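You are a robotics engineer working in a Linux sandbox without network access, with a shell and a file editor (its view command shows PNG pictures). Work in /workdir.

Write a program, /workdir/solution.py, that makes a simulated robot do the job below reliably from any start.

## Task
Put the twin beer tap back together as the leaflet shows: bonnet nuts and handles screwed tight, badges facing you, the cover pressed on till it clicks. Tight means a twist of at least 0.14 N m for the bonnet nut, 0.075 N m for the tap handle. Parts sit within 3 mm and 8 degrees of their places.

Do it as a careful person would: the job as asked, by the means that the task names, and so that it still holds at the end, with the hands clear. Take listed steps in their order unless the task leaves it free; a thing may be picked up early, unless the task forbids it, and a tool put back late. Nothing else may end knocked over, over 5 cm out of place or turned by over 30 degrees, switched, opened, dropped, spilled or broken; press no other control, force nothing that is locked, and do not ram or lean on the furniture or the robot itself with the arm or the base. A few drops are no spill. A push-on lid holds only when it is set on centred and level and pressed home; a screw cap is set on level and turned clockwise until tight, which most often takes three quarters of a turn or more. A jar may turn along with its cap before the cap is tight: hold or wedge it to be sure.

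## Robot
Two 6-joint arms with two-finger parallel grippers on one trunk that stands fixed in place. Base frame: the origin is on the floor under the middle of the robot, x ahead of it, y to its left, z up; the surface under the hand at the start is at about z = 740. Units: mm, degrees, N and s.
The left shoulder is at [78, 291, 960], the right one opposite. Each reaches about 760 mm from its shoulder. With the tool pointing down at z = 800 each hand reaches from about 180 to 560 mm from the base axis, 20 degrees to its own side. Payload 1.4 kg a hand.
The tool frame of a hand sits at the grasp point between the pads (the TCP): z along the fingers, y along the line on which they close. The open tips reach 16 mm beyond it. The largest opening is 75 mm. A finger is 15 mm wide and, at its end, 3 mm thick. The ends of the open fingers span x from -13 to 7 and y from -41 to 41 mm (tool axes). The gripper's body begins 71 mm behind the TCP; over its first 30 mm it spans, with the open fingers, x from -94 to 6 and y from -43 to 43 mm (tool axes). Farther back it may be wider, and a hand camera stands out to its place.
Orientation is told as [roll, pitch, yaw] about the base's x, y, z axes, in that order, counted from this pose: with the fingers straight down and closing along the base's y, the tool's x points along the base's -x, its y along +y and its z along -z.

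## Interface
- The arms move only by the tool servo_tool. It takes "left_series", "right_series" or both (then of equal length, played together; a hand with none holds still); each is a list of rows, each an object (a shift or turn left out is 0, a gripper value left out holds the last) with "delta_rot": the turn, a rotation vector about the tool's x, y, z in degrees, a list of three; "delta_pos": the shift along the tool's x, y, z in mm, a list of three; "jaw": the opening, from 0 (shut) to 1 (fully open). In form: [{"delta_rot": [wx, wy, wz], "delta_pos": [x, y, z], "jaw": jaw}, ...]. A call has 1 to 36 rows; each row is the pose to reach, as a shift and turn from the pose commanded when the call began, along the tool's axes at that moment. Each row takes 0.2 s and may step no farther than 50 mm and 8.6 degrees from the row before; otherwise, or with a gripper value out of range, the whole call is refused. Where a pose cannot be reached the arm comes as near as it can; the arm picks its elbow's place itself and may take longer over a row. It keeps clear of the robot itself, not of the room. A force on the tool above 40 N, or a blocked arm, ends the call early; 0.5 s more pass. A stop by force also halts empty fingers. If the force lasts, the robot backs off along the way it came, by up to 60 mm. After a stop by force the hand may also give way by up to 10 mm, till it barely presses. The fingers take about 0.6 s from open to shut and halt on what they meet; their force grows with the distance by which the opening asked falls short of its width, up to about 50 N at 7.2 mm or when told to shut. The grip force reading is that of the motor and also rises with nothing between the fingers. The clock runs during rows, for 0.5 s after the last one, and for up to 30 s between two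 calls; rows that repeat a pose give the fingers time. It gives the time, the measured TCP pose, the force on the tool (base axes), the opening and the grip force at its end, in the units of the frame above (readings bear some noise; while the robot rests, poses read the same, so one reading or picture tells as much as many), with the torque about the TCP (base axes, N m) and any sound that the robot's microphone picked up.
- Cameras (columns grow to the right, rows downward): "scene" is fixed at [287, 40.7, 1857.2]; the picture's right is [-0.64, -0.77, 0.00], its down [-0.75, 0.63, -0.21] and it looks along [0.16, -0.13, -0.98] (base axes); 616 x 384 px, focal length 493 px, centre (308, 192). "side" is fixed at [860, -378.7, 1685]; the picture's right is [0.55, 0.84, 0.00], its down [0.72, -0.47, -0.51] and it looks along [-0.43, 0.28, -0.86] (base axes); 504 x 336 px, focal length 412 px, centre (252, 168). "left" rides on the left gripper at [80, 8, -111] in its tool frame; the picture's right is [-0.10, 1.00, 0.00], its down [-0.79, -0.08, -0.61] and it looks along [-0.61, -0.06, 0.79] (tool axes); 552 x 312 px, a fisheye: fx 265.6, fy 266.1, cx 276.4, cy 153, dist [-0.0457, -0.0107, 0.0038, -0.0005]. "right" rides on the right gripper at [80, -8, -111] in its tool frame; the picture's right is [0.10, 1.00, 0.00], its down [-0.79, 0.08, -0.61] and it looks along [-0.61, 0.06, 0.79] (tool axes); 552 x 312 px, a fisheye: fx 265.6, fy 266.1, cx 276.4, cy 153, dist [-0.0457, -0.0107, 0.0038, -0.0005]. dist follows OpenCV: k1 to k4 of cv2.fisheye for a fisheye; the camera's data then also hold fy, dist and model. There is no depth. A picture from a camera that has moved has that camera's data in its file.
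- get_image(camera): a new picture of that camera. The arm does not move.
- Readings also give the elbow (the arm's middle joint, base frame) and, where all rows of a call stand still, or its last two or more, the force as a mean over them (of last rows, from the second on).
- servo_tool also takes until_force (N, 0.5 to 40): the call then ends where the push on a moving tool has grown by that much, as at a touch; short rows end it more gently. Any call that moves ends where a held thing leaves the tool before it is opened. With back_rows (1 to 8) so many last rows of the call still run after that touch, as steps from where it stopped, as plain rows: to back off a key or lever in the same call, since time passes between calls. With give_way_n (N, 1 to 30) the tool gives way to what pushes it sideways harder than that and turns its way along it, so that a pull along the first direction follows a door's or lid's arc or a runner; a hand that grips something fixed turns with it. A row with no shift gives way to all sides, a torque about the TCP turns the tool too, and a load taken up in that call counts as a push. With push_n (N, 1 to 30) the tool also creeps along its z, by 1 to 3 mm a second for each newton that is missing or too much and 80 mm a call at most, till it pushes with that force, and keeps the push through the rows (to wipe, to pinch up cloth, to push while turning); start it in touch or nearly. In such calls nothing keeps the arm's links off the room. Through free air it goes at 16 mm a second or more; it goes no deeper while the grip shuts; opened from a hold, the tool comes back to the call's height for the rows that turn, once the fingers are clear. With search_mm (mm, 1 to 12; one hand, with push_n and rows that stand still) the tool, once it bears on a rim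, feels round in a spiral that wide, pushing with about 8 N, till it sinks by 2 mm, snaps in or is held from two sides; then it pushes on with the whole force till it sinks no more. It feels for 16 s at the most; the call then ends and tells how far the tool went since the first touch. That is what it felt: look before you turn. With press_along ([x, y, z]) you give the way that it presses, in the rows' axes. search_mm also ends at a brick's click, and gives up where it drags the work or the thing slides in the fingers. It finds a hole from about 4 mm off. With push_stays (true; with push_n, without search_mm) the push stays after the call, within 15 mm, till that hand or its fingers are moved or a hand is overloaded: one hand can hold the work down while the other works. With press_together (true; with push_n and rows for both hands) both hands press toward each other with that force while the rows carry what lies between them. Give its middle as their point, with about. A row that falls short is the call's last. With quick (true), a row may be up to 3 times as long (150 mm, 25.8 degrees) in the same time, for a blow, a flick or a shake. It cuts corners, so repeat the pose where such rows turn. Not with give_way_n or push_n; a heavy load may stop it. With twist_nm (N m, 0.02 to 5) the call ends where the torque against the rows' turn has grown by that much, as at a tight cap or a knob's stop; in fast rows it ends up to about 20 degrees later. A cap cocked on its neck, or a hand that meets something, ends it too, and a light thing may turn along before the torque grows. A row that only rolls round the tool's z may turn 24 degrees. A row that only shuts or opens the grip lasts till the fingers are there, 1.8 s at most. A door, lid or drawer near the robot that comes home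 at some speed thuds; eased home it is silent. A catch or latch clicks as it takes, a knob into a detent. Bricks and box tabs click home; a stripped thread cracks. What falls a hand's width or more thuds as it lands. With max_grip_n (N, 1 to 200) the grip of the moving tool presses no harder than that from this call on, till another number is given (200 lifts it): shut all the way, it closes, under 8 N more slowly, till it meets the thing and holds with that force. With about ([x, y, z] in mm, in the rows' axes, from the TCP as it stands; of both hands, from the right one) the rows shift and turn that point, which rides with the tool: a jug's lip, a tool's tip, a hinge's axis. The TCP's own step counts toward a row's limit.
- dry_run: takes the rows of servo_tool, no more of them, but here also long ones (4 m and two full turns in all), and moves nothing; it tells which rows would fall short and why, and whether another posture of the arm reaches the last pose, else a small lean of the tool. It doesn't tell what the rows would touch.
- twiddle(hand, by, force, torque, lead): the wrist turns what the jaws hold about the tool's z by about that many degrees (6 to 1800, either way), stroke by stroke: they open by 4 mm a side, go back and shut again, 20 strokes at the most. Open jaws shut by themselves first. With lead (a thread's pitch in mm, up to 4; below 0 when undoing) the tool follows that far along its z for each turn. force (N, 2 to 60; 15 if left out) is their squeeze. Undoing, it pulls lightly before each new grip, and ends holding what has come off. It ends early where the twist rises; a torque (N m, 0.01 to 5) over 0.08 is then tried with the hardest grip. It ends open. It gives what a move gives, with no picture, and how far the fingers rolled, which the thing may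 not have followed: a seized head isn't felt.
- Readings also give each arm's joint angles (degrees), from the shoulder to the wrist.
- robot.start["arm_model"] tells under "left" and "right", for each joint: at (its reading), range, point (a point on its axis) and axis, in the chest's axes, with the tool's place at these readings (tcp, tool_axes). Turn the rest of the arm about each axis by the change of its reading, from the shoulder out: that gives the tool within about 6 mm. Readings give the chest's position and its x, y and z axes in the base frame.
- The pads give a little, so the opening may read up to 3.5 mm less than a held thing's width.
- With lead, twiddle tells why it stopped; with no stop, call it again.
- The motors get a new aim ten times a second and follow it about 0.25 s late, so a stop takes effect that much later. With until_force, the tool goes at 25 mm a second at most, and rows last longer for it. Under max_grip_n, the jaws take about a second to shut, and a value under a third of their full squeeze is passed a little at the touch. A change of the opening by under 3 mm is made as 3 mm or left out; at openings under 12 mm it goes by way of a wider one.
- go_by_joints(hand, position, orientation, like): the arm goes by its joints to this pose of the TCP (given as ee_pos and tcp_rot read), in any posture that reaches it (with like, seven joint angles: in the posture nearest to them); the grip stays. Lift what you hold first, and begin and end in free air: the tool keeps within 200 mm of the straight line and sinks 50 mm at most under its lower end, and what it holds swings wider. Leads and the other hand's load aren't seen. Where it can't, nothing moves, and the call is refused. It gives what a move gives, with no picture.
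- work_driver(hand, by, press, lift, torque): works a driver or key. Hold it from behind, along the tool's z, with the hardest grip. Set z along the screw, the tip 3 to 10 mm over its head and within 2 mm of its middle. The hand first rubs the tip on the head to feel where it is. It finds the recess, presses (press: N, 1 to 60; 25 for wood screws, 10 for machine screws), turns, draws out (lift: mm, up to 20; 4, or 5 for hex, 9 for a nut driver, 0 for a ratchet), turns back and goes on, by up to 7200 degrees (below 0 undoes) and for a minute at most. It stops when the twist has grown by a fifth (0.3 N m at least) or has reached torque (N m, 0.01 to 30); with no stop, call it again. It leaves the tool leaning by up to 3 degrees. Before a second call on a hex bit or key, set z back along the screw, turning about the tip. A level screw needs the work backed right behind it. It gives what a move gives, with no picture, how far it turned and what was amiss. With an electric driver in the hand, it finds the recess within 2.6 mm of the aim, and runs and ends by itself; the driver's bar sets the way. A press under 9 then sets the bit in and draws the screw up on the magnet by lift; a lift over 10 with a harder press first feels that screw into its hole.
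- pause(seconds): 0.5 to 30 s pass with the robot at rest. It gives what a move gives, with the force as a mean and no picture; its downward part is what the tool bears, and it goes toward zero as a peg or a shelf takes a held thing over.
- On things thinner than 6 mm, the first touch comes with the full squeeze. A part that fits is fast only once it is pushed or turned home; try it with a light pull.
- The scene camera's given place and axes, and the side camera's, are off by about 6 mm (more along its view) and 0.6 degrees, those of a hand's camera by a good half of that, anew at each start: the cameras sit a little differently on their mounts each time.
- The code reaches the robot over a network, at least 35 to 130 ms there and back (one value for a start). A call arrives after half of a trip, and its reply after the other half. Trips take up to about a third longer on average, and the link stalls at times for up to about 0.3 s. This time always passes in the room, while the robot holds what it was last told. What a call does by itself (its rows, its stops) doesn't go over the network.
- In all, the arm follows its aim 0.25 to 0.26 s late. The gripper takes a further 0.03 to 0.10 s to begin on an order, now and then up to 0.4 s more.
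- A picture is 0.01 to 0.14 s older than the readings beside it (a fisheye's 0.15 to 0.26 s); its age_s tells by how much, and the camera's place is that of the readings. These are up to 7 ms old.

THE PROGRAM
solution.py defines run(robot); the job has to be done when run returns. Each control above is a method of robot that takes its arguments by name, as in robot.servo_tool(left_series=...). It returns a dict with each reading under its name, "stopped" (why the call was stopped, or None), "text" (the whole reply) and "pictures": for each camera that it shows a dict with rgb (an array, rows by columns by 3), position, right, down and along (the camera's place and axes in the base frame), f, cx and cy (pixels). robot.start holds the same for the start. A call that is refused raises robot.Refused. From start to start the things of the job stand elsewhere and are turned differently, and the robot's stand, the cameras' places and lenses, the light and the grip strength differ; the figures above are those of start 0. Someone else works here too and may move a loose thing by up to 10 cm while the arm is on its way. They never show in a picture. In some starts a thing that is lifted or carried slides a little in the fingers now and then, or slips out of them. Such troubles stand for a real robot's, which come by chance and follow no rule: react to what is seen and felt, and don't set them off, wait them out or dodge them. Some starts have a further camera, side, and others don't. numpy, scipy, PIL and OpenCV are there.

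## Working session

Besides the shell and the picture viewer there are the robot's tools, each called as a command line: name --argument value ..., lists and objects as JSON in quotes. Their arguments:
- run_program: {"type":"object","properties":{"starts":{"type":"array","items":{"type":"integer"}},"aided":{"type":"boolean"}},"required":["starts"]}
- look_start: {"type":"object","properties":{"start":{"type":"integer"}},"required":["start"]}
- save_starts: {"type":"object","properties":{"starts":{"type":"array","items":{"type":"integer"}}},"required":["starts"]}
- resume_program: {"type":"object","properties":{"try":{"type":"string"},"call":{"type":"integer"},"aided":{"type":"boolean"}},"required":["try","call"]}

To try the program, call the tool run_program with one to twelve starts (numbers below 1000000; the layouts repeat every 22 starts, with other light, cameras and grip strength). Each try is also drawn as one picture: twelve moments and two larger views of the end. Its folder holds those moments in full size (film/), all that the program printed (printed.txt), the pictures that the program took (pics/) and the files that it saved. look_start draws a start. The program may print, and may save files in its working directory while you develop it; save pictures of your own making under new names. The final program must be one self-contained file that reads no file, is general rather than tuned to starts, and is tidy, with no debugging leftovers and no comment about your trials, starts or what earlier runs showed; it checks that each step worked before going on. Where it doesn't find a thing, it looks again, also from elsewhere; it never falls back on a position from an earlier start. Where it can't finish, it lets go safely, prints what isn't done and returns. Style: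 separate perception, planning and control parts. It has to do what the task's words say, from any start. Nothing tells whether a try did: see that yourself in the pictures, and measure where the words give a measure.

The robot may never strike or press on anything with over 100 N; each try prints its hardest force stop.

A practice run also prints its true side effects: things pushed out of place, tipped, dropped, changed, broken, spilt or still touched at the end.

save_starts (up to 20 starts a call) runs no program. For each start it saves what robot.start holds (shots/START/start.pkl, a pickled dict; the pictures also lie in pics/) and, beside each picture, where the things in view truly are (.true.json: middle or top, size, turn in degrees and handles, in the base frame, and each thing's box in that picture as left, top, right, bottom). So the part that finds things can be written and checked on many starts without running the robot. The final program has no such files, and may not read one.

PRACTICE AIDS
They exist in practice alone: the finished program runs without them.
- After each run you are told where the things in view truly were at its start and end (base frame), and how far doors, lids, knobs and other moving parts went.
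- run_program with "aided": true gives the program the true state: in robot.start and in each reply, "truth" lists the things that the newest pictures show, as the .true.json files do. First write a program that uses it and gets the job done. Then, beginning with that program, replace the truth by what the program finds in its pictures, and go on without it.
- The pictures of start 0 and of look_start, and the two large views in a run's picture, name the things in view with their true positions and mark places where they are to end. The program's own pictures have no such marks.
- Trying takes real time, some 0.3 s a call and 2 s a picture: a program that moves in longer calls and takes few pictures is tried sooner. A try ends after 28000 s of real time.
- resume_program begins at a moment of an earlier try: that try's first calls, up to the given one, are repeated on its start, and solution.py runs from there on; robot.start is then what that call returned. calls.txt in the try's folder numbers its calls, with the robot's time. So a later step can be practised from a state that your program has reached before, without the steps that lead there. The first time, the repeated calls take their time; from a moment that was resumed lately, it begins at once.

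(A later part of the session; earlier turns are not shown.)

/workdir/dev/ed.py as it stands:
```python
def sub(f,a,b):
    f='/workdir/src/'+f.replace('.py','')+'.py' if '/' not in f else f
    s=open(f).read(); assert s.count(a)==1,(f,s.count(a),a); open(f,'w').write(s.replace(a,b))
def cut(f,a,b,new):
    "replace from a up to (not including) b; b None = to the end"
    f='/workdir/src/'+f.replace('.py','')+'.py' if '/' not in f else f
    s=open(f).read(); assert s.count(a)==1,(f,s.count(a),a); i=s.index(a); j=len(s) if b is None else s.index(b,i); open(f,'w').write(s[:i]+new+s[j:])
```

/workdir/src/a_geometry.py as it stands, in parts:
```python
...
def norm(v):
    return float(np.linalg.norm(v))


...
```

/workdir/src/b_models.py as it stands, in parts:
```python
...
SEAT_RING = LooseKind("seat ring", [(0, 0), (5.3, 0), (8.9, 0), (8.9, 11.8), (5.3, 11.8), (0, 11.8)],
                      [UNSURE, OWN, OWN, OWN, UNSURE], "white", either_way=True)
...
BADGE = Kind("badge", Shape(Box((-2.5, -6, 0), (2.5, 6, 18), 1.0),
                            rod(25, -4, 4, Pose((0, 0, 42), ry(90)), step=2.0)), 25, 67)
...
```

```bash
cd /workdir && cat src/r_carry.py
```

```text
# ----------------------------------------------------------------------------
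# Control: taking a part, carrying it and setting it in place
# ----------------------------------------------------------------------------

DRAG_PUSH = 5.0


class Carry:
    """One part on its way, from the grasp to the release. Heights are those of its foot over its place."""

    FEELING = [(0, 0), (0, 0), (-1.2, 0), (1.2, 0), (0, 1), (0, -1), (-2.4, 0), (2.4, 0), (-1.2, -1), (1.2, 1),
               (-1.2, 1), (1.2, -1), (-3.6, 0), (3.6, 0)]
    ASTRAY = 9.0  # A part this far off its line is beside its place, and is not pushed on.

    def __init__(self, cell, part, route, fussy):
        self.cell, self.survey, self.arm = cell, cell.survey, cell.arms[route.pick.side]
        self.least_fit = 0.46 if fussy and part.kind is not LEVER else 0.4
        self.part, self.kind, self.pick, self.place = part, part.kind, route.pick, route.place
        self.drift = np.zeros(3)
        self.taken = self.at_seat = False
        self.aim_at("tap", self.place)

    def aim_at(self, base, place):
        """Makes the part's place that of this Hold, to be found by way of the thing `base`."""
        self.base, self.place = base, place
        self.target = self.survey.pose(base).inv @ place.tool @ place.grasp.pose.inv

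    @property
    def pose(self):
        return self.survey.pose("part")

    @property
    def holding(self):
        return self.survey.holder is not None and self.arm.width > self.pick.grasp.width - 4.5

    def look(self, fresh=False, unseen=0.0):
        """Takes a picture and fits the part and the fixed things to it; gives the part's fit, or `unseen`."""
        survey, picture, clutter = self.survey, self.cell.picture(self.arm.side), self.cell.clutter(self.part)
        if not survey.holder:
            fits = survey.improve(picture, survey.known + ["part"], clutter)
        elif self.holding:
            fits = {"part": survey.check_hold(picture, fresh), **survey.improve(picture, survey.known, clutter)}
        else:
            raise Trouble("the %s slipped out of the fingers" % self.kind.name)
        snap(picture, self.survey, fits, self.kind)  # DBG
        rep(self)  # DBG
        return fits.get("part", unseen)

    def approach(self, pictures):
        """Brings the open fingers round the part, checking on the way that it is still there."""
        arm, survey, pick, part = self.arm, self.survey, self.pick, self.part
        frame = pick.tool @ pick.grasp.pose.inv
        if part.kind not in LOOSE_KINDS:
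            survey.follow(part.kind.shape, frame, [2, 2, 0.5, 2, 2, 2])
        else:
            survey.follow(part.kind.shape, frame, [3, 3, 0.4, 1, 1, 6] if part.still else [3, 3, 2, 5, 5, 5])
        for picture in pictures:
            survey.improve(picture, ["part"], self.cell.clutter(part))
        self.cell.park(self.cell.other(arm))
        arm.travel(arm.joints_for(pick.tool.shifted(pick.access)), self.cell.room(arm), pick.opening)
        for share in (1.0, 0.4):
            arm.move((self.pose @ pick.grasp.pose).shifted(share * pick.access), within=3)
            if self.look(unseen=1.0) < self.least_fit:
                raise Trouble("the %s is no longer where it was" % part.kind.name)
        tool = self.pose @ pick.grasp.pose
        arm.move(tool.shifted(0.1 * pick.access), within=1.0)
        arm.move(tool, within=1.2, step=3)
        return tool

    def drag(self, pictures):
        """Presses the shut fingertips on the part and draws it over the table; gives the place where it should be now."""
        arm, tool, tip = self.arm, self.approach(pictures), SHUT_TIPS.mean(0)
        end = self.place.tool.shifted(tool.p - self.pick.tool.p)
        way = (tool.toward(end, share) for share in (0, *np.linspace(0, 1, 30), 1))
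        line = [tool, *itertools.takewhile(arm.reaches, way)]
        arm.send([arm.aim_for(pose, -DRAG_PUSH * UP, pose(tip)) for pose in line])
        arm.withdraw(line[-1], self.place.access)
        self.survey.strained(arm.side, 1)
        self.part.match = 0.5
        return self.pose.shifted(line[-1](tip) - tool(tip))

    def take(self, pictures):
        arm, survey, grasp, kind = self.arm, self.survey, self.pick.grasp, self.kind
        tool = self.approach(pictures)
        arm.grip(0)
        dbg("gripped", arm.width, grasp.width)  # DBG
        if not -3.0 < arm.width - grasp.width < 2.5:
            arm.grip(self.pick.opening)
            arm.withdraw(tool, self.pick.access)
            raise Trouble("the fingers missed the %s" % kind.name)
        self.cell.parts.remove(self.part)
        self.taken = True
        survey.hand_over(arm.side)
        survey.loosen_grip([1, 3, 1, 5, 4, 4] if kind is BADGE else [0.5, 3, 0.5, 3, 1, 3])
        survey.observe(lambda x: nudged_pose(survey.part_pose, survey.state("part", x))(grasp.centred)[:, 1],
                       [0.3] * len(grasp.centred))
        heights = np.linspace(0, kind.height, 5)
        arm.load = placed(np.array([(0, 0, z, kind.radius + 1) for z in heights]), survey.held)
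        for offset in self.pick.legs:
            arm.withdraw(tool, offset)
        if self.look(fresh=True) < self.least_fit - 0.05:
            raise Trouble("the %s lies askew in the fingers" % kind.name)

    def tool_for(self, pose):
        """The pose of the tool that gives the held part this one, or, if the arm cannot do that, at least its foot."""
        held, planned = self.survey.held, self.place.tool.R
        wanted = swing(planned @ held.axis, pose.axis) @ planned if self.kind in LOOSE_KINDS else pose.R @ held.R.T
        for share in np.linspace(1, 0, 11):
            R = rotation(share * turn_of(wanted @ planned.T)) @ planned
            tool = Pose(pose.p - R @ held.p, R)
            if self.arm.reaches(tool):
                break
        return tool

    @property
    def seat(self):
        return self.survey.pose(self.base) @ self.target

    @property
    def height(self):
        return self.pose.p[2] - self.seat.p[2]

    def station(self, height, ahead=0.0, tilt=0.0, across=0.0):
        """The part's pose near its place; `ahead` is away from the hand's camera, and a tilt lowers the near edge."""
        onward = unit((self.place.tool.axis - self.place.tool.R[:, 0]) * [1, 1, 0])
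        sideways = cross(UP, onward)
        return self.seat.shifted(height * UP + ahead * onward + across * sideways).turned(rotation(-tilt * sideways))

    def bring(self):
        self.arm.travel(self.arm.joints_for(self.tool_for(self.station(self.place.rise))), self.cell.room(self.arm))
        self.look()

    def hover(self, *station, within=1.2):
        """Holds the part at a station in free air, looking until the pictures agree."""
        self.drift = np.zeros(3)
        for _ in range(3):
            self.arm.move(self.tool_for(self.station(*station)))
            self.look()
            if norm((self.pose.p - self.station(*station).p) * [1, 1, 0.4]) < within:
                break

    def stroke(self, keys):
        """Runs through (rows, pose of the part, downward push) in one go, and looks where the part has got to."""
        aims = [self.arm.aim]
        for rows, pose, push in keys:
            start, goal = aims[-1], self.arm.aim_for(self.tool_for(pose.shifted(-self.drift)), -push * UP, pose.p)
            aims += [start.toward(goal, (k + 1) / rows) for k in range(rows)]
        self.arm.send(aims[1:])
        self.survey.strained(self.arm.side, 2)
        self.look()

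    def drag_in(self, edge, tilt, lead, across, sway=3.0, pull=4.0):
        """Sets the part down tilted and a little too far, and drags it back, swaying, till its low edge is caught."""
        self.hover(edge + 5, lead, tilt, across, within=2.0)
        keys = [(4, self.station(edge - 3, lead, tilt, across), 0.0)]
        for k, share in enumerate(np.minimum(np.arange(1, 9) / 6, 1)):
            keys.append((2, self.station(edge - 3 - share, lead - (lead + pull) * share, tilt, sway * (-1) ** k), 3 * share))
        for k, share in enumerate(np.linspace(1, 0, 7)):
            lean = tilt * max(0, 1.2 * share - 0.2)
            keys.append((2, self.station(edge - 4, -pull * share, lean, sway * share * (-1) ** k), 3.0))
        self.stroke(keys)

    def work_down(self, height, sway=2.0, rows=24, ahead=0.0, across=0.0):
        """Lowers the part to this height while circling, so that it finds its way past edges."""
        start, keys = self.height, []
        for k in range(1, rows + 1):
            x, y, _ = circle(6)[k % 6] * sway * min(1.0, (rows - k) / 6)
            keys.append((1, self.station(start + (height - start) * min(1.0, 1.5 * k / rows), ahead + x, 0, across + y), 0.0))
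        self.stroke(keys)

    def lift_to(self, height):
        self.arm.glide(self.tool_for(self.station(height)), step=3)
        self.survey.strained(self.arm.side, 1)

    def pass_edge(self, edge, ahead, across):
        """Tries to get the part's foot past an edge at this height; tells whether it did."""
        tilt = ENTRY_TILTS.get(self.kind)
        past = edge - (2.3 if tilt else 4.0)
        dbg("TRY edge", self.kind.name, ahead, across)  # DBG
        if tilt:
            self.drag_in(edge, tilt, (0.4 if self.kind is SEAT_RING else 1.5) + ahead, across)
        else:
            self.hover(edge + 3, ahead, 0, across, within=1.0)
            self.work_down(edge - 5.5, 1.5, 18, ahead, across)
        if self.height > past and (self.height < edge - 0.8 or self.kind is LEVER):
            self.work_down(max(edge - 8, -1), 1.5, 18)
        fingers_on_rim = self.kind is SEAT_RING and self.height < edge - 1.2 and norm(self.aside) < 1.0
        return fingers_on_rim or self.height < past and norm(self.aside) < self.ASTRAY

    @property
    def aside(self):
        """How far the part's foot is off the line on which it should come down."""
        return (self.pose.p - self.station(self.height).p) * [1, 1, 0]

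    def lower(self, height, slack):
        """Works the part down till it is within `slack` of this height, making up for the arm's drifting off the line."""
        for deeper, sway in ((1, 2), (4, 3), (7, 3), (7, 4)):
            dbg("TRY lower", self.kind.name, height, deeper, self.drift)  # DBG
            self.work_down(height - deeper, sway)
            if self.height < height + slack or norm(self.aside) > self.ASTRAY:
                break
            self.drift = np.clip(self.drift + 0.8 * self.aside * (norm(self.aside) > 1.5), -6, 6)

    def insert(self):
        """Sets the part on its seat or on the start of its thread, feeling for the way ever farther from the likely one."""
        kind = self.kind
        edge, self.at_seat = ENTRY_HEIGHTS[kind] - SEAT_HEIGHTS[kind], True
        for ahead, across in self.FEELING:
            if kind is NUT:
                self.hover(edge - kind.height + 7, ahead, 0, across)
                self.lower(edge - kind.height - 4, 3.0)
                entered = self.height < edge - kind.height - 1
            else:
                entered = self.pass_edge(edge, ahead, across)
            if entered:
                if kind is NUT:
                    self.hover(THREAD_LENGTH + 6)
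                if kind not in (COVER, SEAT_RING):
                    goal = {NUT: THREAD_LENGTH - 2, HANDLE: THREAD_LENGTH, FRICTION_RING: 2.0}.get(kind, 0.0)
                    self.lower(goal, 3.0 if kind is NUT else 2.5)
                on_the_rim = kind is NUT and self.height > THREAD_LENGTH + 1.3 and norm(self.aside) > 3
                if self.height < (edge - 9 if kind is FRICTION_RING else TOO_HIGH[kind] + 2) and not on_the_rim:
                    return
            self.lift_to(edge + 8 - kind.height * (kind is NUT))
        raise Trouble("the %s does not go into its place" % kind.name)

    def set_down(self):
        """Lowers the part on to the table."""
        self.hover(6.0, within=2.5)
        self.arm.glide(self.tool_for(self.station(0.5)), step=3)

    def give_up(self, side):
        """Takes a part that is still held away from its place, and leaves it where it can be taken again."""
        if self.holding and norm(self.aside) < 30:
            self.arm.withdraw(self.arm.pose, UP * max(0.0, self.place.rise - self.height))
        if self.holding:
            self.at_seat = False
            if self.kind in LOOSE_KINDS:
                self.lay_down()
            else:
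                self.put_back(side)
            self.release()

    def put_back(self, side):
        """Sets a lever or a badge back into the rack on the board of this side."""
        rack, depth = self.cell.racked[self.kind, side], RACK_DEPTHS[self.kind]
        self.aim_at(side + " board", self.pick)
        self.target = min((racked(self.kind, side) @ turn for turn in symmetries_of(self.kind, False, 180)),
                          key=lambda pose: norm(pose.R - self.target.R))
        self.bring()
        for ahead, across in self.FEELING:
            if self.pass_edge(depth, ahead, across):
                self.lower(0.0, 2.5)
                break
            self.lift_to(depth + 8)
        self.cell.parts.append(rack)

    def lay_down(self):
        """Takes the part to a free spot on the table, or back, in the attitude in which it was found."""
        arm, held, room = self.arm, self.survey.held, self.cell.room(self.arm)
        reach, options = Reach(self.survey, arm.side, room), [(6.0, self.pick.tool.shifted(2 * UP))]
        for spot, turn in itertools.product(free_spots(self.survey, room, self.kind, arm.side), range(0, 360, 20)):
            R = rz(turn) @ self.pick.tool.R
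            lowest = (held(np.concatenate(self.kind.shape.hulls)) @ R.T)[:, 2].min()
            tool = Pose(spot + UP * max(2 - lowest, FINGER_TIP + 3), R)
            options.append((reach.along(tool, [45 * UP], arm.width + 12) + reach.posture(tool), tool))
        for cost, tool in sorted(options, key=first)[:8]:
            if cost < np.inf:
                with suppress(Trouble):
                    arm.travel(arm.joints_for(tool.shifted(45 * UP)), room)
                    arm.glide(tool, step=6)
                    break
            if not self.holding:
                break

    def release(self):
        """Opens the fingers and draws the hand away."""
        arm, tool = self.arm, self.arm.pose
        self.survey.hand_over(None)
        arm.grip(self.place.opening)
        arm.load = np.zeros((0, 4))
        upright_handle = self.kind is HANDLE and self.pose.axis[2] > 0.7
        arm.withdraw(tool, -50 * tool.axis if upright_handle else self.place.access)
        self.survey.strained(arm.side, 1)
        self.survey.loosen("part", [1, 1, 1.5, 3, 3, 3])
```

```bash
cd /workdir && cat src/s_fasten.py src/t_job.py
```

```text
# ----------------------------------------------------------------------------
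# Control: pressing and screwing
# ----------------------------------------------------------------------------

class Fastening:
    """A hand that comes from above to a part which already sits on the tap."""

    def __init__(self, cell, kind, side):
        self.cell, self.survey, self.kind, self.side = cell, cell.survey, kind, side
        self.arm = self.R = self.pinch = self.grip_height = self.sweep = None

    @property
    def seat(self):
        return self.survey.pose("tap") @ seat_of(self.kind, self.side)

    def tool(self, height, turn=0.0):
        """The tool's pose at a part that is this high over its seat."""
        return Pose(self.seat((0, 0, self.grip_height + height)), rz(turn) @ self.R) @ Pose(-self.pinch)

    def look(self):
        picture = self.cell.picture(self.arm.side)
        picture.fits = self.survey.improve(picture, self.survey.known + ["part"], self.cell.clutter())
        snap(picture, self.survey, picture.fits, self.kind)  # DBG
        rep(self)  # DBG

    def come(self, grip_height, pinch, opening, sweeps):
        """Chooses the hand, its pose and the width of its strokes, and brings it to just above the part."""
        cell, survey = self.cell, self.survey
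        self.grip_height, self.pinch = grip_height, pinch
        room, place = cell.room_to_plan(), self.seat((0, 0, grip_height))
        options = [(cost + 0.4 * rank, tool, arm, sweep) for rank, sweep in enumerate(sweeps) for arm in cell.usable
                   for cost, tool in [Reach(survey, arm.side, room).from_above(place, pinch, opening, sweep)]]
        cost, tool, self.arm, self.sweep = min(options, key=first)
        dbg("from above", cost, self.arm.side, self.sweep, tool and angle(tool.axis, -UP))  # DBG
        if cost == np.inf:
            raise Hopeless("no hand can come to the %s from above" % self.kind.name)
        self.R = tool.R
        cell.park(cell.other(self.arm))
        cell.setbacks.append((self.arm.side, tool))
        room = Room(survey.solids() + cell.clutter() + self.kind.shape.at(survey.pose("part")), cell.other(self.arm).body())
        self.arm.travel(self.arm.joints_for(self.tool(45, self.sweep / 2)), room, opening)
        for height in (40, 15):
            self.arm.move(self.tool(height, self.sweep / 2))
            self.look()

    def press(self):
        """Presses on the part with shut fingertips till it clicks."""
        self.come(self.kind.height, np.array([1.0, 0.0, FINGER_TIP]), 0, [0])
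        arm = self.arm
        for spot in (np.zeros(3), *(9 * circle(3))):
            arm.move(self.tool(7).shifted(spot), within=1.2)
            arm.glide(self.tool(0).shifted(spot), step=2)
            top, clicked = self.seat((0, 0, self.grip_height)) + spot, False
            for force in (4, 8, 12, 16, 20, 24, 28, 32):
                aim = arm.aim_for(self.tool(0).shifted(spot), -force * UP, top)
                stopped = arm.send([arm.aim.toward(aim, share) for share in (0.4, 0.8, 1.0)])
                clicked = arm.heard("snap") or arm.heard("click")
                if clicked or stopped:
                    break
            arm.glide(self.tool(0).shifted(spot), step=6)
            arm.glide(self.tool(20).shifted(spot))
            self.survey.strained(arm.side, 1)
            if clicked:
                return
        raise Trouble("the %s did not click" % self.kind.name)

    def arc(self, start, end, height, sink=0.0):
        shares = np.linspace(0, 1, math.ceil(abs(end - start) / 7) + 1)
        return [self.arm.aim_for(self.tool(height - sink * share, start + share * (end - start))) for share in shares]

    @property
    def turn(self):
        """How far the tool stands turned from the middle of its stroke."""
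        return turn_of(self.arm.pose.R @ self.R.T)[2]

    def screw(self):
        """Turns the part clockwise, stroke by stroke, till it resists with well over the twist that is asked."""
        grip_height, width, force = (21, 33.0, 30) if self.kind is NUT else (70, 22.5, 24)
        opening = width + 12
        self.come(grip_height, DEEP_PINCH, opening, (120, 90, 60, 36))
        arm, half = self.arm, self.sweep / 2
        turned, running, tight = 0.0, [], False
        arm.move(self.tool(THREAD_LENGTH, half), within=1.5)
        while not tight and turned < 2200:
            height = max(0.0, THREAD_LENGTH - THREAD_PITCH * turned / 360)
            arm.grip(0, force)
            if abs(arm.width - width) > 3:
                break
            stopped = arm.send(self.arc(half, -half, height, 1.5), twist_nm=0.2)
            turned += half - self.turn
            usual = np.median(running) if len(running) > 2 else 0.08
            running.append(arm.torque[2])
            dbg("STROKE", turned, arm.torque[2], arm.width, bool(stopped))  # DBG
            if stopped or arm.torque[2] > usual + 0.12:
                trials = 1 if turned > 0.85 * 360 * THREAD_LENGTH / THREAD_PITCH else 2
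                tight = all(self.resists(height, opening, force, usual + 0.15) for _ in range(trials))
            self.go_back(half, height, opening)
            if len(running) % 3 == 0:
                self.survey.loosen("part", [0.3, 0.3, 1.5, 1, 1, 1])
                self.look()
        arm.withdraw(self.tool(0, half), 45 * UP)
        if not tight:
            raise Trouble("the %s did not come tight" % self.kind.name)

    def go_back(self, end, height, opening):
        start = self.turn
        self.arm.grip(opening)
        self.arm.send(self.arc(start, end, height))

    def resists(self, height, opening, force, torque):
        """Takes a new grip and turns in short steps; tells whether the part held against this torque."""
        arm, half = self.arm, self.sweep / 2
        self.go_back(half, height, opening)
        arm.grip(0, force)
        felt = []
        for start in np.arange(half, max(-half, half - 54), -9.0):
            arm.send(self.arc(start, start - 9, height))
            felt.append(arm.torque[2])
            if len(felt) > 2 and min(felt[-2:]) > torque:
                break
        dbg("RESISTS", np.array(felt), torque)  # DBG
        if max(felt) > torque and self.kind is HANDLE:
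            arm.send(self.arc(self.turn, self.turn + LEVER_PLAY, height))
        return max(felt) > torque


# ----------------------------------------------------------------------------
# The job
# ----------------------------------------------------------------------------

STEPS = [(COVER, "left")] + [(kind, side) for kind in (SEAT_RING, LEVER, FRICTION_RING, NUT, HANDLE, BADGE) for side in SIDES]


class Job:
    """Works through the leaflet's steps."""

    SEATED_FIT = {COVER: 0.52, SEAT_RING: 0.54, LEVER: 0.44, FRICTION_RING: 0.56, NUT: 0.44, HANDLE: 0.56, BADGE: 0.56}
    RING_HIDDEN = 0.3  # Less red than this shows at the friction ring's place once the nut is over it.

    def __init__(self, cell):
        self.cell, self.survey = cell, cell.survey
        self.steps, self.carry, self.lost_at, self.askew = list(STEPS), None, None, None

    def routes(self, part, side):
        return Routes(self.survey, [arm.side for arm in self.cell.usable], self.cell.room_to_plan(part), part, side)

    def follow(self, part, pictures, route, fussy):
        """Moves a part along its route."""
        cell = self.cell
        dbg("Route", part.kind.name[:4], route.purpose, route.cost, (route.pick.side, round(angle(route.pick.tool.axis, -UP)), round(angle(route.place.tool.axis, -UP))), self.survey.pose("tap").inv(part.middle).round(), round(part.tilt))  # DBG
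        self.carry = carry = Carry(cell, part, route, fussy)
        if route.purpose == "drag":
            end = carry.drag(pictures)
            cell.parts.append(Part(part.kind, end, 0.7))
            cell.setbacks.append((None, end))
            return
        carry.take(pictures)
        carry.bring()
        if route.purpose == "rest":
            carry.set_down()
            carry.release()
            cell.parts.append(Part(part.kind, carry.pose))
            return
        try:
            carry.insert()
        except Trouble:
            if carry.holding:
                raise
        carry.release()

    def make_room(self, points, wanted=None):
        """Moves a loose part that lies close to these points on to a free spot; tells whether there was one to move."""
        gaps = [(Solids(part.solids()).distance(points).min(), part) for part in self.cell.parts
                if part is not wanted and part.kind in LOOSE_KINDS and part.match > 0.55]
        for gap, guess in sorted(gaps, key=first):
            part, pictures = self.cell.inspect(guess) if gap < 22 else (None, [])
            route = self.routes(part, "left").aside() if part else Route()
            if route.cost < np.inf:
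                self.follow(part, pictures, route, False)
                return True
        return False

    def move_part(self, kind, side, may_rest, fussy):
        """Moves a part on to its seat, or else prepares for that by one move; tells whether it is on its seat."""
        cell, wanted = self.cell, sum(other is kind for other, _ in self.steps)
        self.carry = None
        try:
            part, pictures = (self.askew, []) if self.askew else cell.find(kind, side, wanted, self.lost_at)
        except Hopeless:
            if self.lost_at is not None and self.make_room(self.lost_at + 15 * circle(6)):
                return False
            raise
        self.lost_at = self.askew = None
        route = self.routes(part, side).best(may_rest)
        if (route.cost == np.inf or route.purpose == "drag" or cell.mishaps_at(part)) and self.make_room(part.surface, part):
            return False
        if route.cost == np.inf:
            dbg("Route", kind.name[:4], "inf", self.survey.pose("tap").inv(part.middle).round(), round(part.tilt))  # DBG
            cell.awkward.append(part.middle)
            cell.setbacks.append((None, part.pose))
            raise Trouble("no hand can take the %s from where it lies" % kind.name)
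        self.follow(part, pictures, route, fussy)
        return route.purpose == "fit"

    def sits_askew(self, kind, side, fussy):
        pose, seat = self.survey.pose("part"), self.survey.pose("tap") @ seat_of(kind, side)
        most_tilt = 15 if kind is LEVER else 4.5 if kind is BADGE and fussy else 9
        return pose.p[2] - seat.p[2] > TOO_HIGH[kind] or angle(pose.axis, UP) > most_tilt

    def check_seat(self, kind, side, fussy):
        """Makes sure that the part which was let go sits on its seat, or on the start of its thread."""
        cell, survey, least = self.cell, self.survey, self.SEATED_FIT[kind]
        fit = self.carry.look() if self.carry else 0.0
        if fit < least + 0.08 or kind in (NUT, BADGE) or self.sits_askew(kind, side, fussy):
            proper = (survey.pose("tap") @ seat_of(kind, side)).shifted(THREAD_LENGTH * UP * (kind in (NUT, HANDLE)))
            guesses = [(proper, [0.6, 0.6, 2, 3, 3, 3])]
            if norm((survey.pose("part").p - proper.p) * [1, 1, 0.4]) < 30:
                guesses.append((survey.pose("part"), [2, 2, 3, 6, 6, 6]))
            cell.parts.append(expected := Part(kind, guesses[-1][0]))
            try:
                pictures = cell.close_views(expected)
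            finally:
                cell.parts.remove(expected)
            fit = survey.refind(guesses, pictures, cell.clutter()) if pictures else fit
            pictures and (snap(pictures[-1], survey, {"part": fit}, kind), rep(self.carry or expected, cell, proper))  # DBG
            if kind is NUT and pictures:
                ring = Part(FRICTION_RING, survey.pose("tap") @ seat_of(FRICTION_RING, side))
                dbg("RED", colour_share(ring, pictures))  # DBG
                least = 0.0 if colour_share(ring, pictures) < self.RING_HIDDEN else np.inf
        if fit < least:
            raise Astray("the %s is not on its place" % kind.name)
        if fit >= self.SEATED_FIT[kind] and self.sits_askew(kind, side, fussy):
            self.askew = Part(kind, survey.pose("part"), guided=True)
            cell.parts.append(self.askew)
            raise Astray("the %s sits askew" % kind.name)

    def let_go(self, side):
        """After a mishap: sets down what is still held, frees the hands, and notes where to look for the part.

        Tells whether the part may have stayed on its seat.
        """
        carry, cell, on_seat = self.carry, self.cell, False
        if carry:
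            cell.setbacks.append((carry.arm.side, (carry.place if carry.taken else carry.pick).tool))
            if not carry.taken:
                cell.awkward.append(carry.part.middle)
                carry.part.match = 0.5 if carry.kind in LOOSE_KINDS else 1.0
            with suppress(Trouble):
                carry.give_up(side)
            on_seat, self.lost_at = carry.at_seat, carry.pose.p
        self.carry = None
        self.survey.hand_over(None)
        for arm in cell.arms.values():
            arm.back_off()
        return on_seat

    def fasten(self, kind, side):
        if kind is COVER:
            Fastening(self.cell, kind, side).press()
        elif kind in (NUT, HANDLE):
            Fastening(self.cell, kind, side).screw()

    def fit(self, kind, side):
        """Does one step of the leaflet, trying again after mishaps."""
        moves, mishaps, on_seat = 0, 0, False
        while moves + mishaps < 24:
            try:
                on_seat = on_seat or self.move_part(kind, side, moves <= mishaps // 3, mishaps < 4)
                if not on_seat:
                    moves += 1
                    continue
                self.check_seat(kind, side, mishaps < 2)
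                self.carry = self.lost_at = None
                self.fasten(kind, side)
                self.survey.mount(kind, side)
                self.cell.setbacks.clear()
                return
            except Trouble as trouble:
                dbg("TROUBLE", kind.name, side, trouble)  # DBG
                mishaps += 1
                on_seat = (self.let_go(side) or on_seat) and not isinstance(trouble, Astray)
                if isinstance(trouble, Astray) and self.lost_at is None:
                    self.lost_at = self.survey.pose("part").p
                if isinstance(trouble, Hopeless):
                    raise
        raise Trouble("the %s could not be brought to its place" % kind.name)

    def work(self):
        while self.steps:
            dbg("STEP", self.steps[0][0].name, self.steps[0][1])  # DBG
            self.fit(*self.steps[0])
            del self.steps[0]
            checkpoint(self, len(self.steps))  # DBG
```

```bash
cd /workdir && cat > /tmp/e1.py <<'EOF'
from ed import *
sub('t_job', "4.5 if kind is BADGE and fussy else 9", "7 if kind is BADGE and fussy else 9")
sub('r_carry', """        fingers_on_rim = self.kind is SEAT_RING and self.height < edge - 1.2 and norm(self.aside) < 1.0
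        return fingers_on_rim or self.height < past and norm(self.aside) < self.ASTRAY
""", """        depth, aside = edge - self.height, norm(self.aside)
        fingers_on_rim = self.kind is SEAT_RING and depth > 0.8 and aside < (1.0 if depth > 1.2 else 0.6)
        return fingers_on_rim or self.height < past and aside < self.ASTRAY
""")
EOF
dev/py /tmp/e1.py && cat src/a_geometry.py | sed -n 40,400p
```

```text
    return cv2.Rodrigues(np.radians(np.asarray(vector, float)))[0]


def turn_of(matrix):
    """The rotation vector, in degrees, of a matrix."""
    return np.degrees(Rotation.from_matrix(matrix).as_rotvec())


def rx(a):
    c, s = math.cos(math.radians(a)), math.sin(math.radians(a))
    return np.array([[1, 0, 0], [0, c, -s], [0, s, c]])


def ry(a):
    c, s = math.cos(math.radians(a)), math.sin(math.radians(a))
    return np.array([[c, 0, s], [0, 1, 0], [-s, 0, c]])


def rz(a):
    c, s = math.cos(math.radians(a)), math.sin(math.radians(a))
    return np.array([[c, -s, 0], [s, c, 0], [0, 0, 1]])


def heading(v):
    return math.degrees(math.atan2(v[1], v[0]))


def angle(a, b):
    return math.degrees(math.acos(max(-1.0, min(1.0, float(unit(a) @ unit(b))))))


def swing(a, b):
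    """The shortest rotation that takes direction a to direction b."""
    axis = cross(unit(a), unit(b))
    if norm(axis) < 1e-6:
        axis = cross(a, EX if abs(unit(a)[0]) < 0.7 else EY)
    return rotation(unit(axis) * angle(a, b))


class Pose:
    """A place p and an orientation R; `a @ b` chains poses, `a(points)` maps points."""

    __slots__ = ("p", "R")

    def __init__(self, p=(0, 0, 0), R=np.eye(3)):
        self.p, self.R = np.array(p, float), R

    def __matmul__(self, other):
        return Pose(self.p + self.R @ other.p, self.R @ other.R)

    def __call__(self, points):
        return np.asarray(points, float) @ self.R.T + self.p

    @property
    def inv(self):
        return Pose(-self.R.T @ self.p, self.R.T)

    @property
    def axis(self):
        return self.R[:, 2]

    def shifted(self, shift):
        return Pose(self.p + shift, self.R)

    def turned(self, R, about=None):
        about = self.p if about is None else about
        return Pose(about + R @ (self.p - about), R @ self.R)

    def toward(self, other, share):
        return Pose(self.p + share * (other.p - self.p), rotation(share * turn_of(other.R @ self.R.T)) @ self.R)


def leaning(yaw, lean):
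    """Tool orientation that faces `yaw` and leans forward by `lean` from straight down."""
    return rz(yaw) @ ry(-lean) @ TOOL_DOWN


UPPER_ARM, FOREARM, FOREARM_BEND, WRIST, HAND, CRANK = 264.0, 252.25, 13.75, 73.8, 166.4, 44.0
JOINT_LOW = np.array([-148.0, -88.0, 20.0, -88.0, 2.0, -118.0])
JOINT_HIGH = np.array([173.0, 118.0, 175.0, 88.0, 178.0, 118.0])


def opposite(side):
    return "left" if side == "right" else "right"


def sign_of(side):
    return 1.0 if side == "left" else -1.0


def shoulder(side):
    return np.array([60.0, 300.0 * sign_of(side), 960.0])


def arm_chain(q, side):
    """The tool's pose and the points shoulder, elbow, wrist pitch, wrist yaw at joint angles q."""
    s = sign_of(side)
    H = rz(-s * q[0])
    pitch = q[1] + q[2] + q[3]
    points = [shoulder(side) + 20.0 * H[:, 0]]
    for length, a in ((UPPER_ARM, q[1]), (FOREARM, q[1] + q[2] - FOREARM_BEND), (WRIST, pitch)):
        points.append(points[-1] + length * (math.sin(math.radians(a)) * H[:, 0] + math.cos(math.radians(a)) * UP))
    R = H @ ry(pitch - 180) @ rx(s * (q[4] - 90)) @ TOOL_DOWN @ rz(-s * q[5])
    return Pose(points[-1] + HAND * R[:, 2] + CRANK * R[:, 0], R), np.array(points)


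def forward(q, side):
    return arm_chain(q, side)[0]


def inverse(pose, side):
    """Joint angles for a tool pose. For one that is farther than the arm is long, the elbow's lies beyond its limit."""
    s = sign_of(side)
    w = pose.p - HAND * pose.R[:, 2] - CRANK * pose.R[:, 0] - shoulder(side)
    yaw = heading(w)
    M = rz(-yaw) @ pose.R
    pitch = math.atan2(M[0, 2], M[2, 2]) % (2 * math.pi)
    c, n = math.cos(pitch), math.sin(pitch)
    roll = math.atan2(n * M[2, 1] - c * M[0, 1], c * M[0, 0] - n * M[2, 0])
    out, up = math.hypot(w[0], w[1]) - 20.0 - WRIST * n, w[2] - WRIST * c
    cos_elbow = (out * out + up * up - UPPER_ARM ** 2 - FOREARM ** 2) / (2 * UPPER_ARM * FOREARM)
    elbow = math.acos(max(cos_elbow, -1.0)) if cos_elbow < 1 else 1 - cos_elbow
    lift = math.atan2(out, up) - math.atan2(FOREARM * math.sin(elbow), UPPER_ARM + FOREARM * math.cos(elbow))
    sideways = math.asin(max(-1.0, min(1.0, M[1, 2])))
    q = np.degrees([0.0, lift, elbow, pitch - lift - elbow, s * sideways, -s * roll])
    return q + [-s * yaw, 0, FOREARM_BEND, -FOREARM_BEND, 90, 0]


def jacobian(q, side, point):
    """How a point that rides with the tool moves (mm) and how the tool turns (degrees) for each joint's degree."""
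    pose = forward(q, side)
    nudged = [forward(q + 0.01 * axis, side) for axis in np.eye(6)]
    return np.array([np.r_[n(point) - pose(point), turn_of(n.R @ pose.R.T)] for n in nudged]).T / 0.01


def joint_room(q):
    """Degrees left to the nearest joint limit."""
    return float(min((q - JOINT_LOW).min(), (JOINT_HIGH - q).min()))


def hull_planes(points):
    planes = ConvexHull(points).equations
    return planes[np.unique(planes.round(4), axis=0, return_index=True)[1]]


def circle(count):
    a = np.arange(count) * 2 * np.pi / count
    return np.stack([np.cos(a), np.sin(a), 0 * a], 1)


def line_points(a, b, step):
    count = max(1, round(norm(b - a) / step))
    return a + ((np.arange(count) + 0.5) / count)[:, None] * (b - a), np.tile(unit(b - a), (count, 1))


class Box:
    """A box between two corners; its edges show in pictures unless step is None."""

    def __init__(self, low, high, step=4.0, solid=True, top_only=False):
        low, high = np.minimum(low, high).astype(float), np.maximum(low, high).astype(float)
        corners = np.array([[x, y, z] for x in (low[0], high[0]) for y in (low[1], high[1]) for z in (low[2], high[2])])
        self.hulls = [corners] if solid else []
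        self.solids = [hull_planes(hull) for hull in self.hulls]
        lines = [line_points(corners[i], corners[i | bit], step) for i in range(8) for bit in (1, 2, 4)
                 if step and not i & bit and (i & 1 or not top_only)]
        self.lines = [np.concatenate(part) for part in zip(*lines)] if lines else [np.zeros((0, 3))] * 2

    def edges(self, _eye):
        return self.lines


class Turned:
    """A turned solid. The profile's (radius, height) points run from the foot outward and up to the top."""

    def __init__(self, profile, pose=Pose(), step=2.5, smooth=(), solid=True):
        self.profile, self.pose, self.step = np.array(profile, float), pose, step
        self.runs = np.diff(self.profile, axis=0)
        self.normals = unit(self.runs[:, ::-1] * [1, -1])
        self.hulls = []
        if solid:
            rising = np.flatnonzero(self.runs[:, 1] > 0)
            for group in np.split(rising, np.flatnonzero(np.diff(rising) > 1) + 1):
                levels = self.profile[group[0]:group[-1] + 2]
                self.hulls.append(pose(np.concatenate([circle(12) * r + z * UP for r, z in levels])))
        self.solids = [hull_planes(hull) for hull in self.hulls]
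        rings = [(k, circle(max(12, round(2 * np.pi * self.profile[k, 0] / step))))
                 for k in range(1, len(self.profile) - 1)] if step else []
        self.index = np.concatenate([np.full(len(ring), k) for k, ring in rings] or [np.zeros(0, int)])
        self.outward = np.concatenate([ring for _, ring in rings] or [np.zeros((0, 3))])
        self.points = self.outward * self.profile[self.index, :1] + self.profile[self.index, 1:] * UP
        self.sharp = ~np.isin(self.index, smooth)

    def edges(self, eye):
        """Points and tangents of the creases and the outline as seen from `eye`."""
        if not self.step:
            return self.points, self.points
        eye = self.pose.inv(eye)
        sight = eye - self.points
        sight = np.stack([(sight * self.outward).sum(1), sight[:, 2]], 1)
        below = (sight * self.normals[self.index - 1]).sum(1) > 0
        above = (sight * self.normals[self.index]).sum(1) > 0
        keep = (below != above) | (below & above & self.sharp)
        points, tangents = [self.points[keep]], [self.outward[keep][:, [1, 0, 2]] * [-1, 1, 0]]
        distance, bearing = math.hypot(eye[0], eye[1]) + 1e-9, math.atan2(eye[1], eye[0])
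        for start, run, (nr, nz) in zip(self.profile, self.runs, self.normals):
            graze = (nr * start[0] - nz * (eye[2] - start[1])) / (nr * distance) if nr > 0.2 else 2.0
            if abs(graze) < 1 and norm(run) > 0.6 * self.step:
                for a in (bearing + math.acos(graze), bearing - math.acos(graze)):
                    plane = np.array([[math.cos(a), math.sin(a), 0], [0, 0, 1]])
                    line = line_points(start @ plane, (start + run) @ plane, self.step)
                    points.append(line[0])
                    tangents.append(line[1])
        return self.pose(np.concatenate(points)), np.concatenate(tangents) @ self.pose.R.T


def rod(radius, low, high, pose=Pose(), **options):
    return Turned([(0, low), (radius, low), (radius, high), (0, high)], pose, **options)


class Solids:
    """A set of convex solids, each given by its planes."""

    def __init__(self, solids):
        self.list = list(solids)
        self.planes = np.concatenate(self.list or [np.array([[0, 0, 1, 1e6]])]).astype(np.float32)
        self.starts = np.cumsum([0] + [len(s) for s in self.list[:-1]])

    def distance(self, points):
        """For each point, no more than its distance to the nearest solid; negative inside."""
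        if len(points) > 4000:
            return np.concatenate([self.distance(part) for part in np.array_split(points, len(points) // 2000)])
        heights = self.planes[:, :3] @ np.asarray(points, np.float32).T + self.planes[:, 3:]
        return np.maximum.reduceat(heights, self.starts, axis=0).min(0)

    def hide(self, points, eye, shrink=0.3):
        """Which points cannot be seen from `eye`."""
        at_point = self.planes[:, :3] @ np.asarray(points, np.float32).T + self.planes[:, 3:] + shrink
        at_eye = (self.planes[:, :3] @ np.asarray(eye, np.float32) + self.planes[:, 3] + shrink)[:, None]
        crossing = at_point / (at_point - at_eye + 1e-9)
        enter = np.where(at_point > 0, np.where(at_eye > 0, 2.0, crossing), 0.0)
        leave = np.where(at_eye > 0, crossing, 1.0)
        enter = np.maximum.reduceat(enter, self.starts, axis=0)
        return (enter < np.minimum(np.minimum.reduceat(leave, self.starts, axis=0), 1.0)).any(0)


def moved_solids(solids, pose):
    moved = []
    for planes in solids:
        normals = planes[:, :3] @ pose.R.T
        moved.append(np.column_stack([normals, planes[:, 3] - normals @ pose.p]))
    return moved


class Fixed:
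    """A shape as a piece of a larger one."""

    def __init__(self, shape, pose):
        self.shape, self.pose = shape, pose
        self.hulls, self.solids = [pose(hull) for hull in shape.hulls], moved_solids(shape.solids, pose)

    def edges(self, eye):
        points, tangents = self.shape.edges(self.pose, eye)
        return self.pose(points), tangents @ self.pose.R.T


class Shape:
    """A rigid thing made of boxes and turned solids."""

    def __init__(self, *pieces):
        self.pieces = pieces
        self.hulls = [hull for piece in pieces for hull in piece.hulls]
        self.solids = [solid for piece in pieces for solid in piece.solids]
        self.body = Solids(self.solids)
        corners = np.concatenate(self.hulls)
        self.middle = (corners.min(0) + corners.max(0)) / 2

    def edges(self, pose, eye):
        """The edge points and tangents, in the shape's own frame, that it does not hide itself."""
        eye = pose.inv(eye)
        points, tangents = (np.concatenate(part) for part in zip(*(piece.edges(eye) for piece in self.pieces)))
        seen = ~self.body.hide(points, eye)
        return points[seen], tangents[seen]

    def at(self, pose):
        """The planes of its solids when it has this pose."""
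        return moved_solids(self.solids, pose)
```

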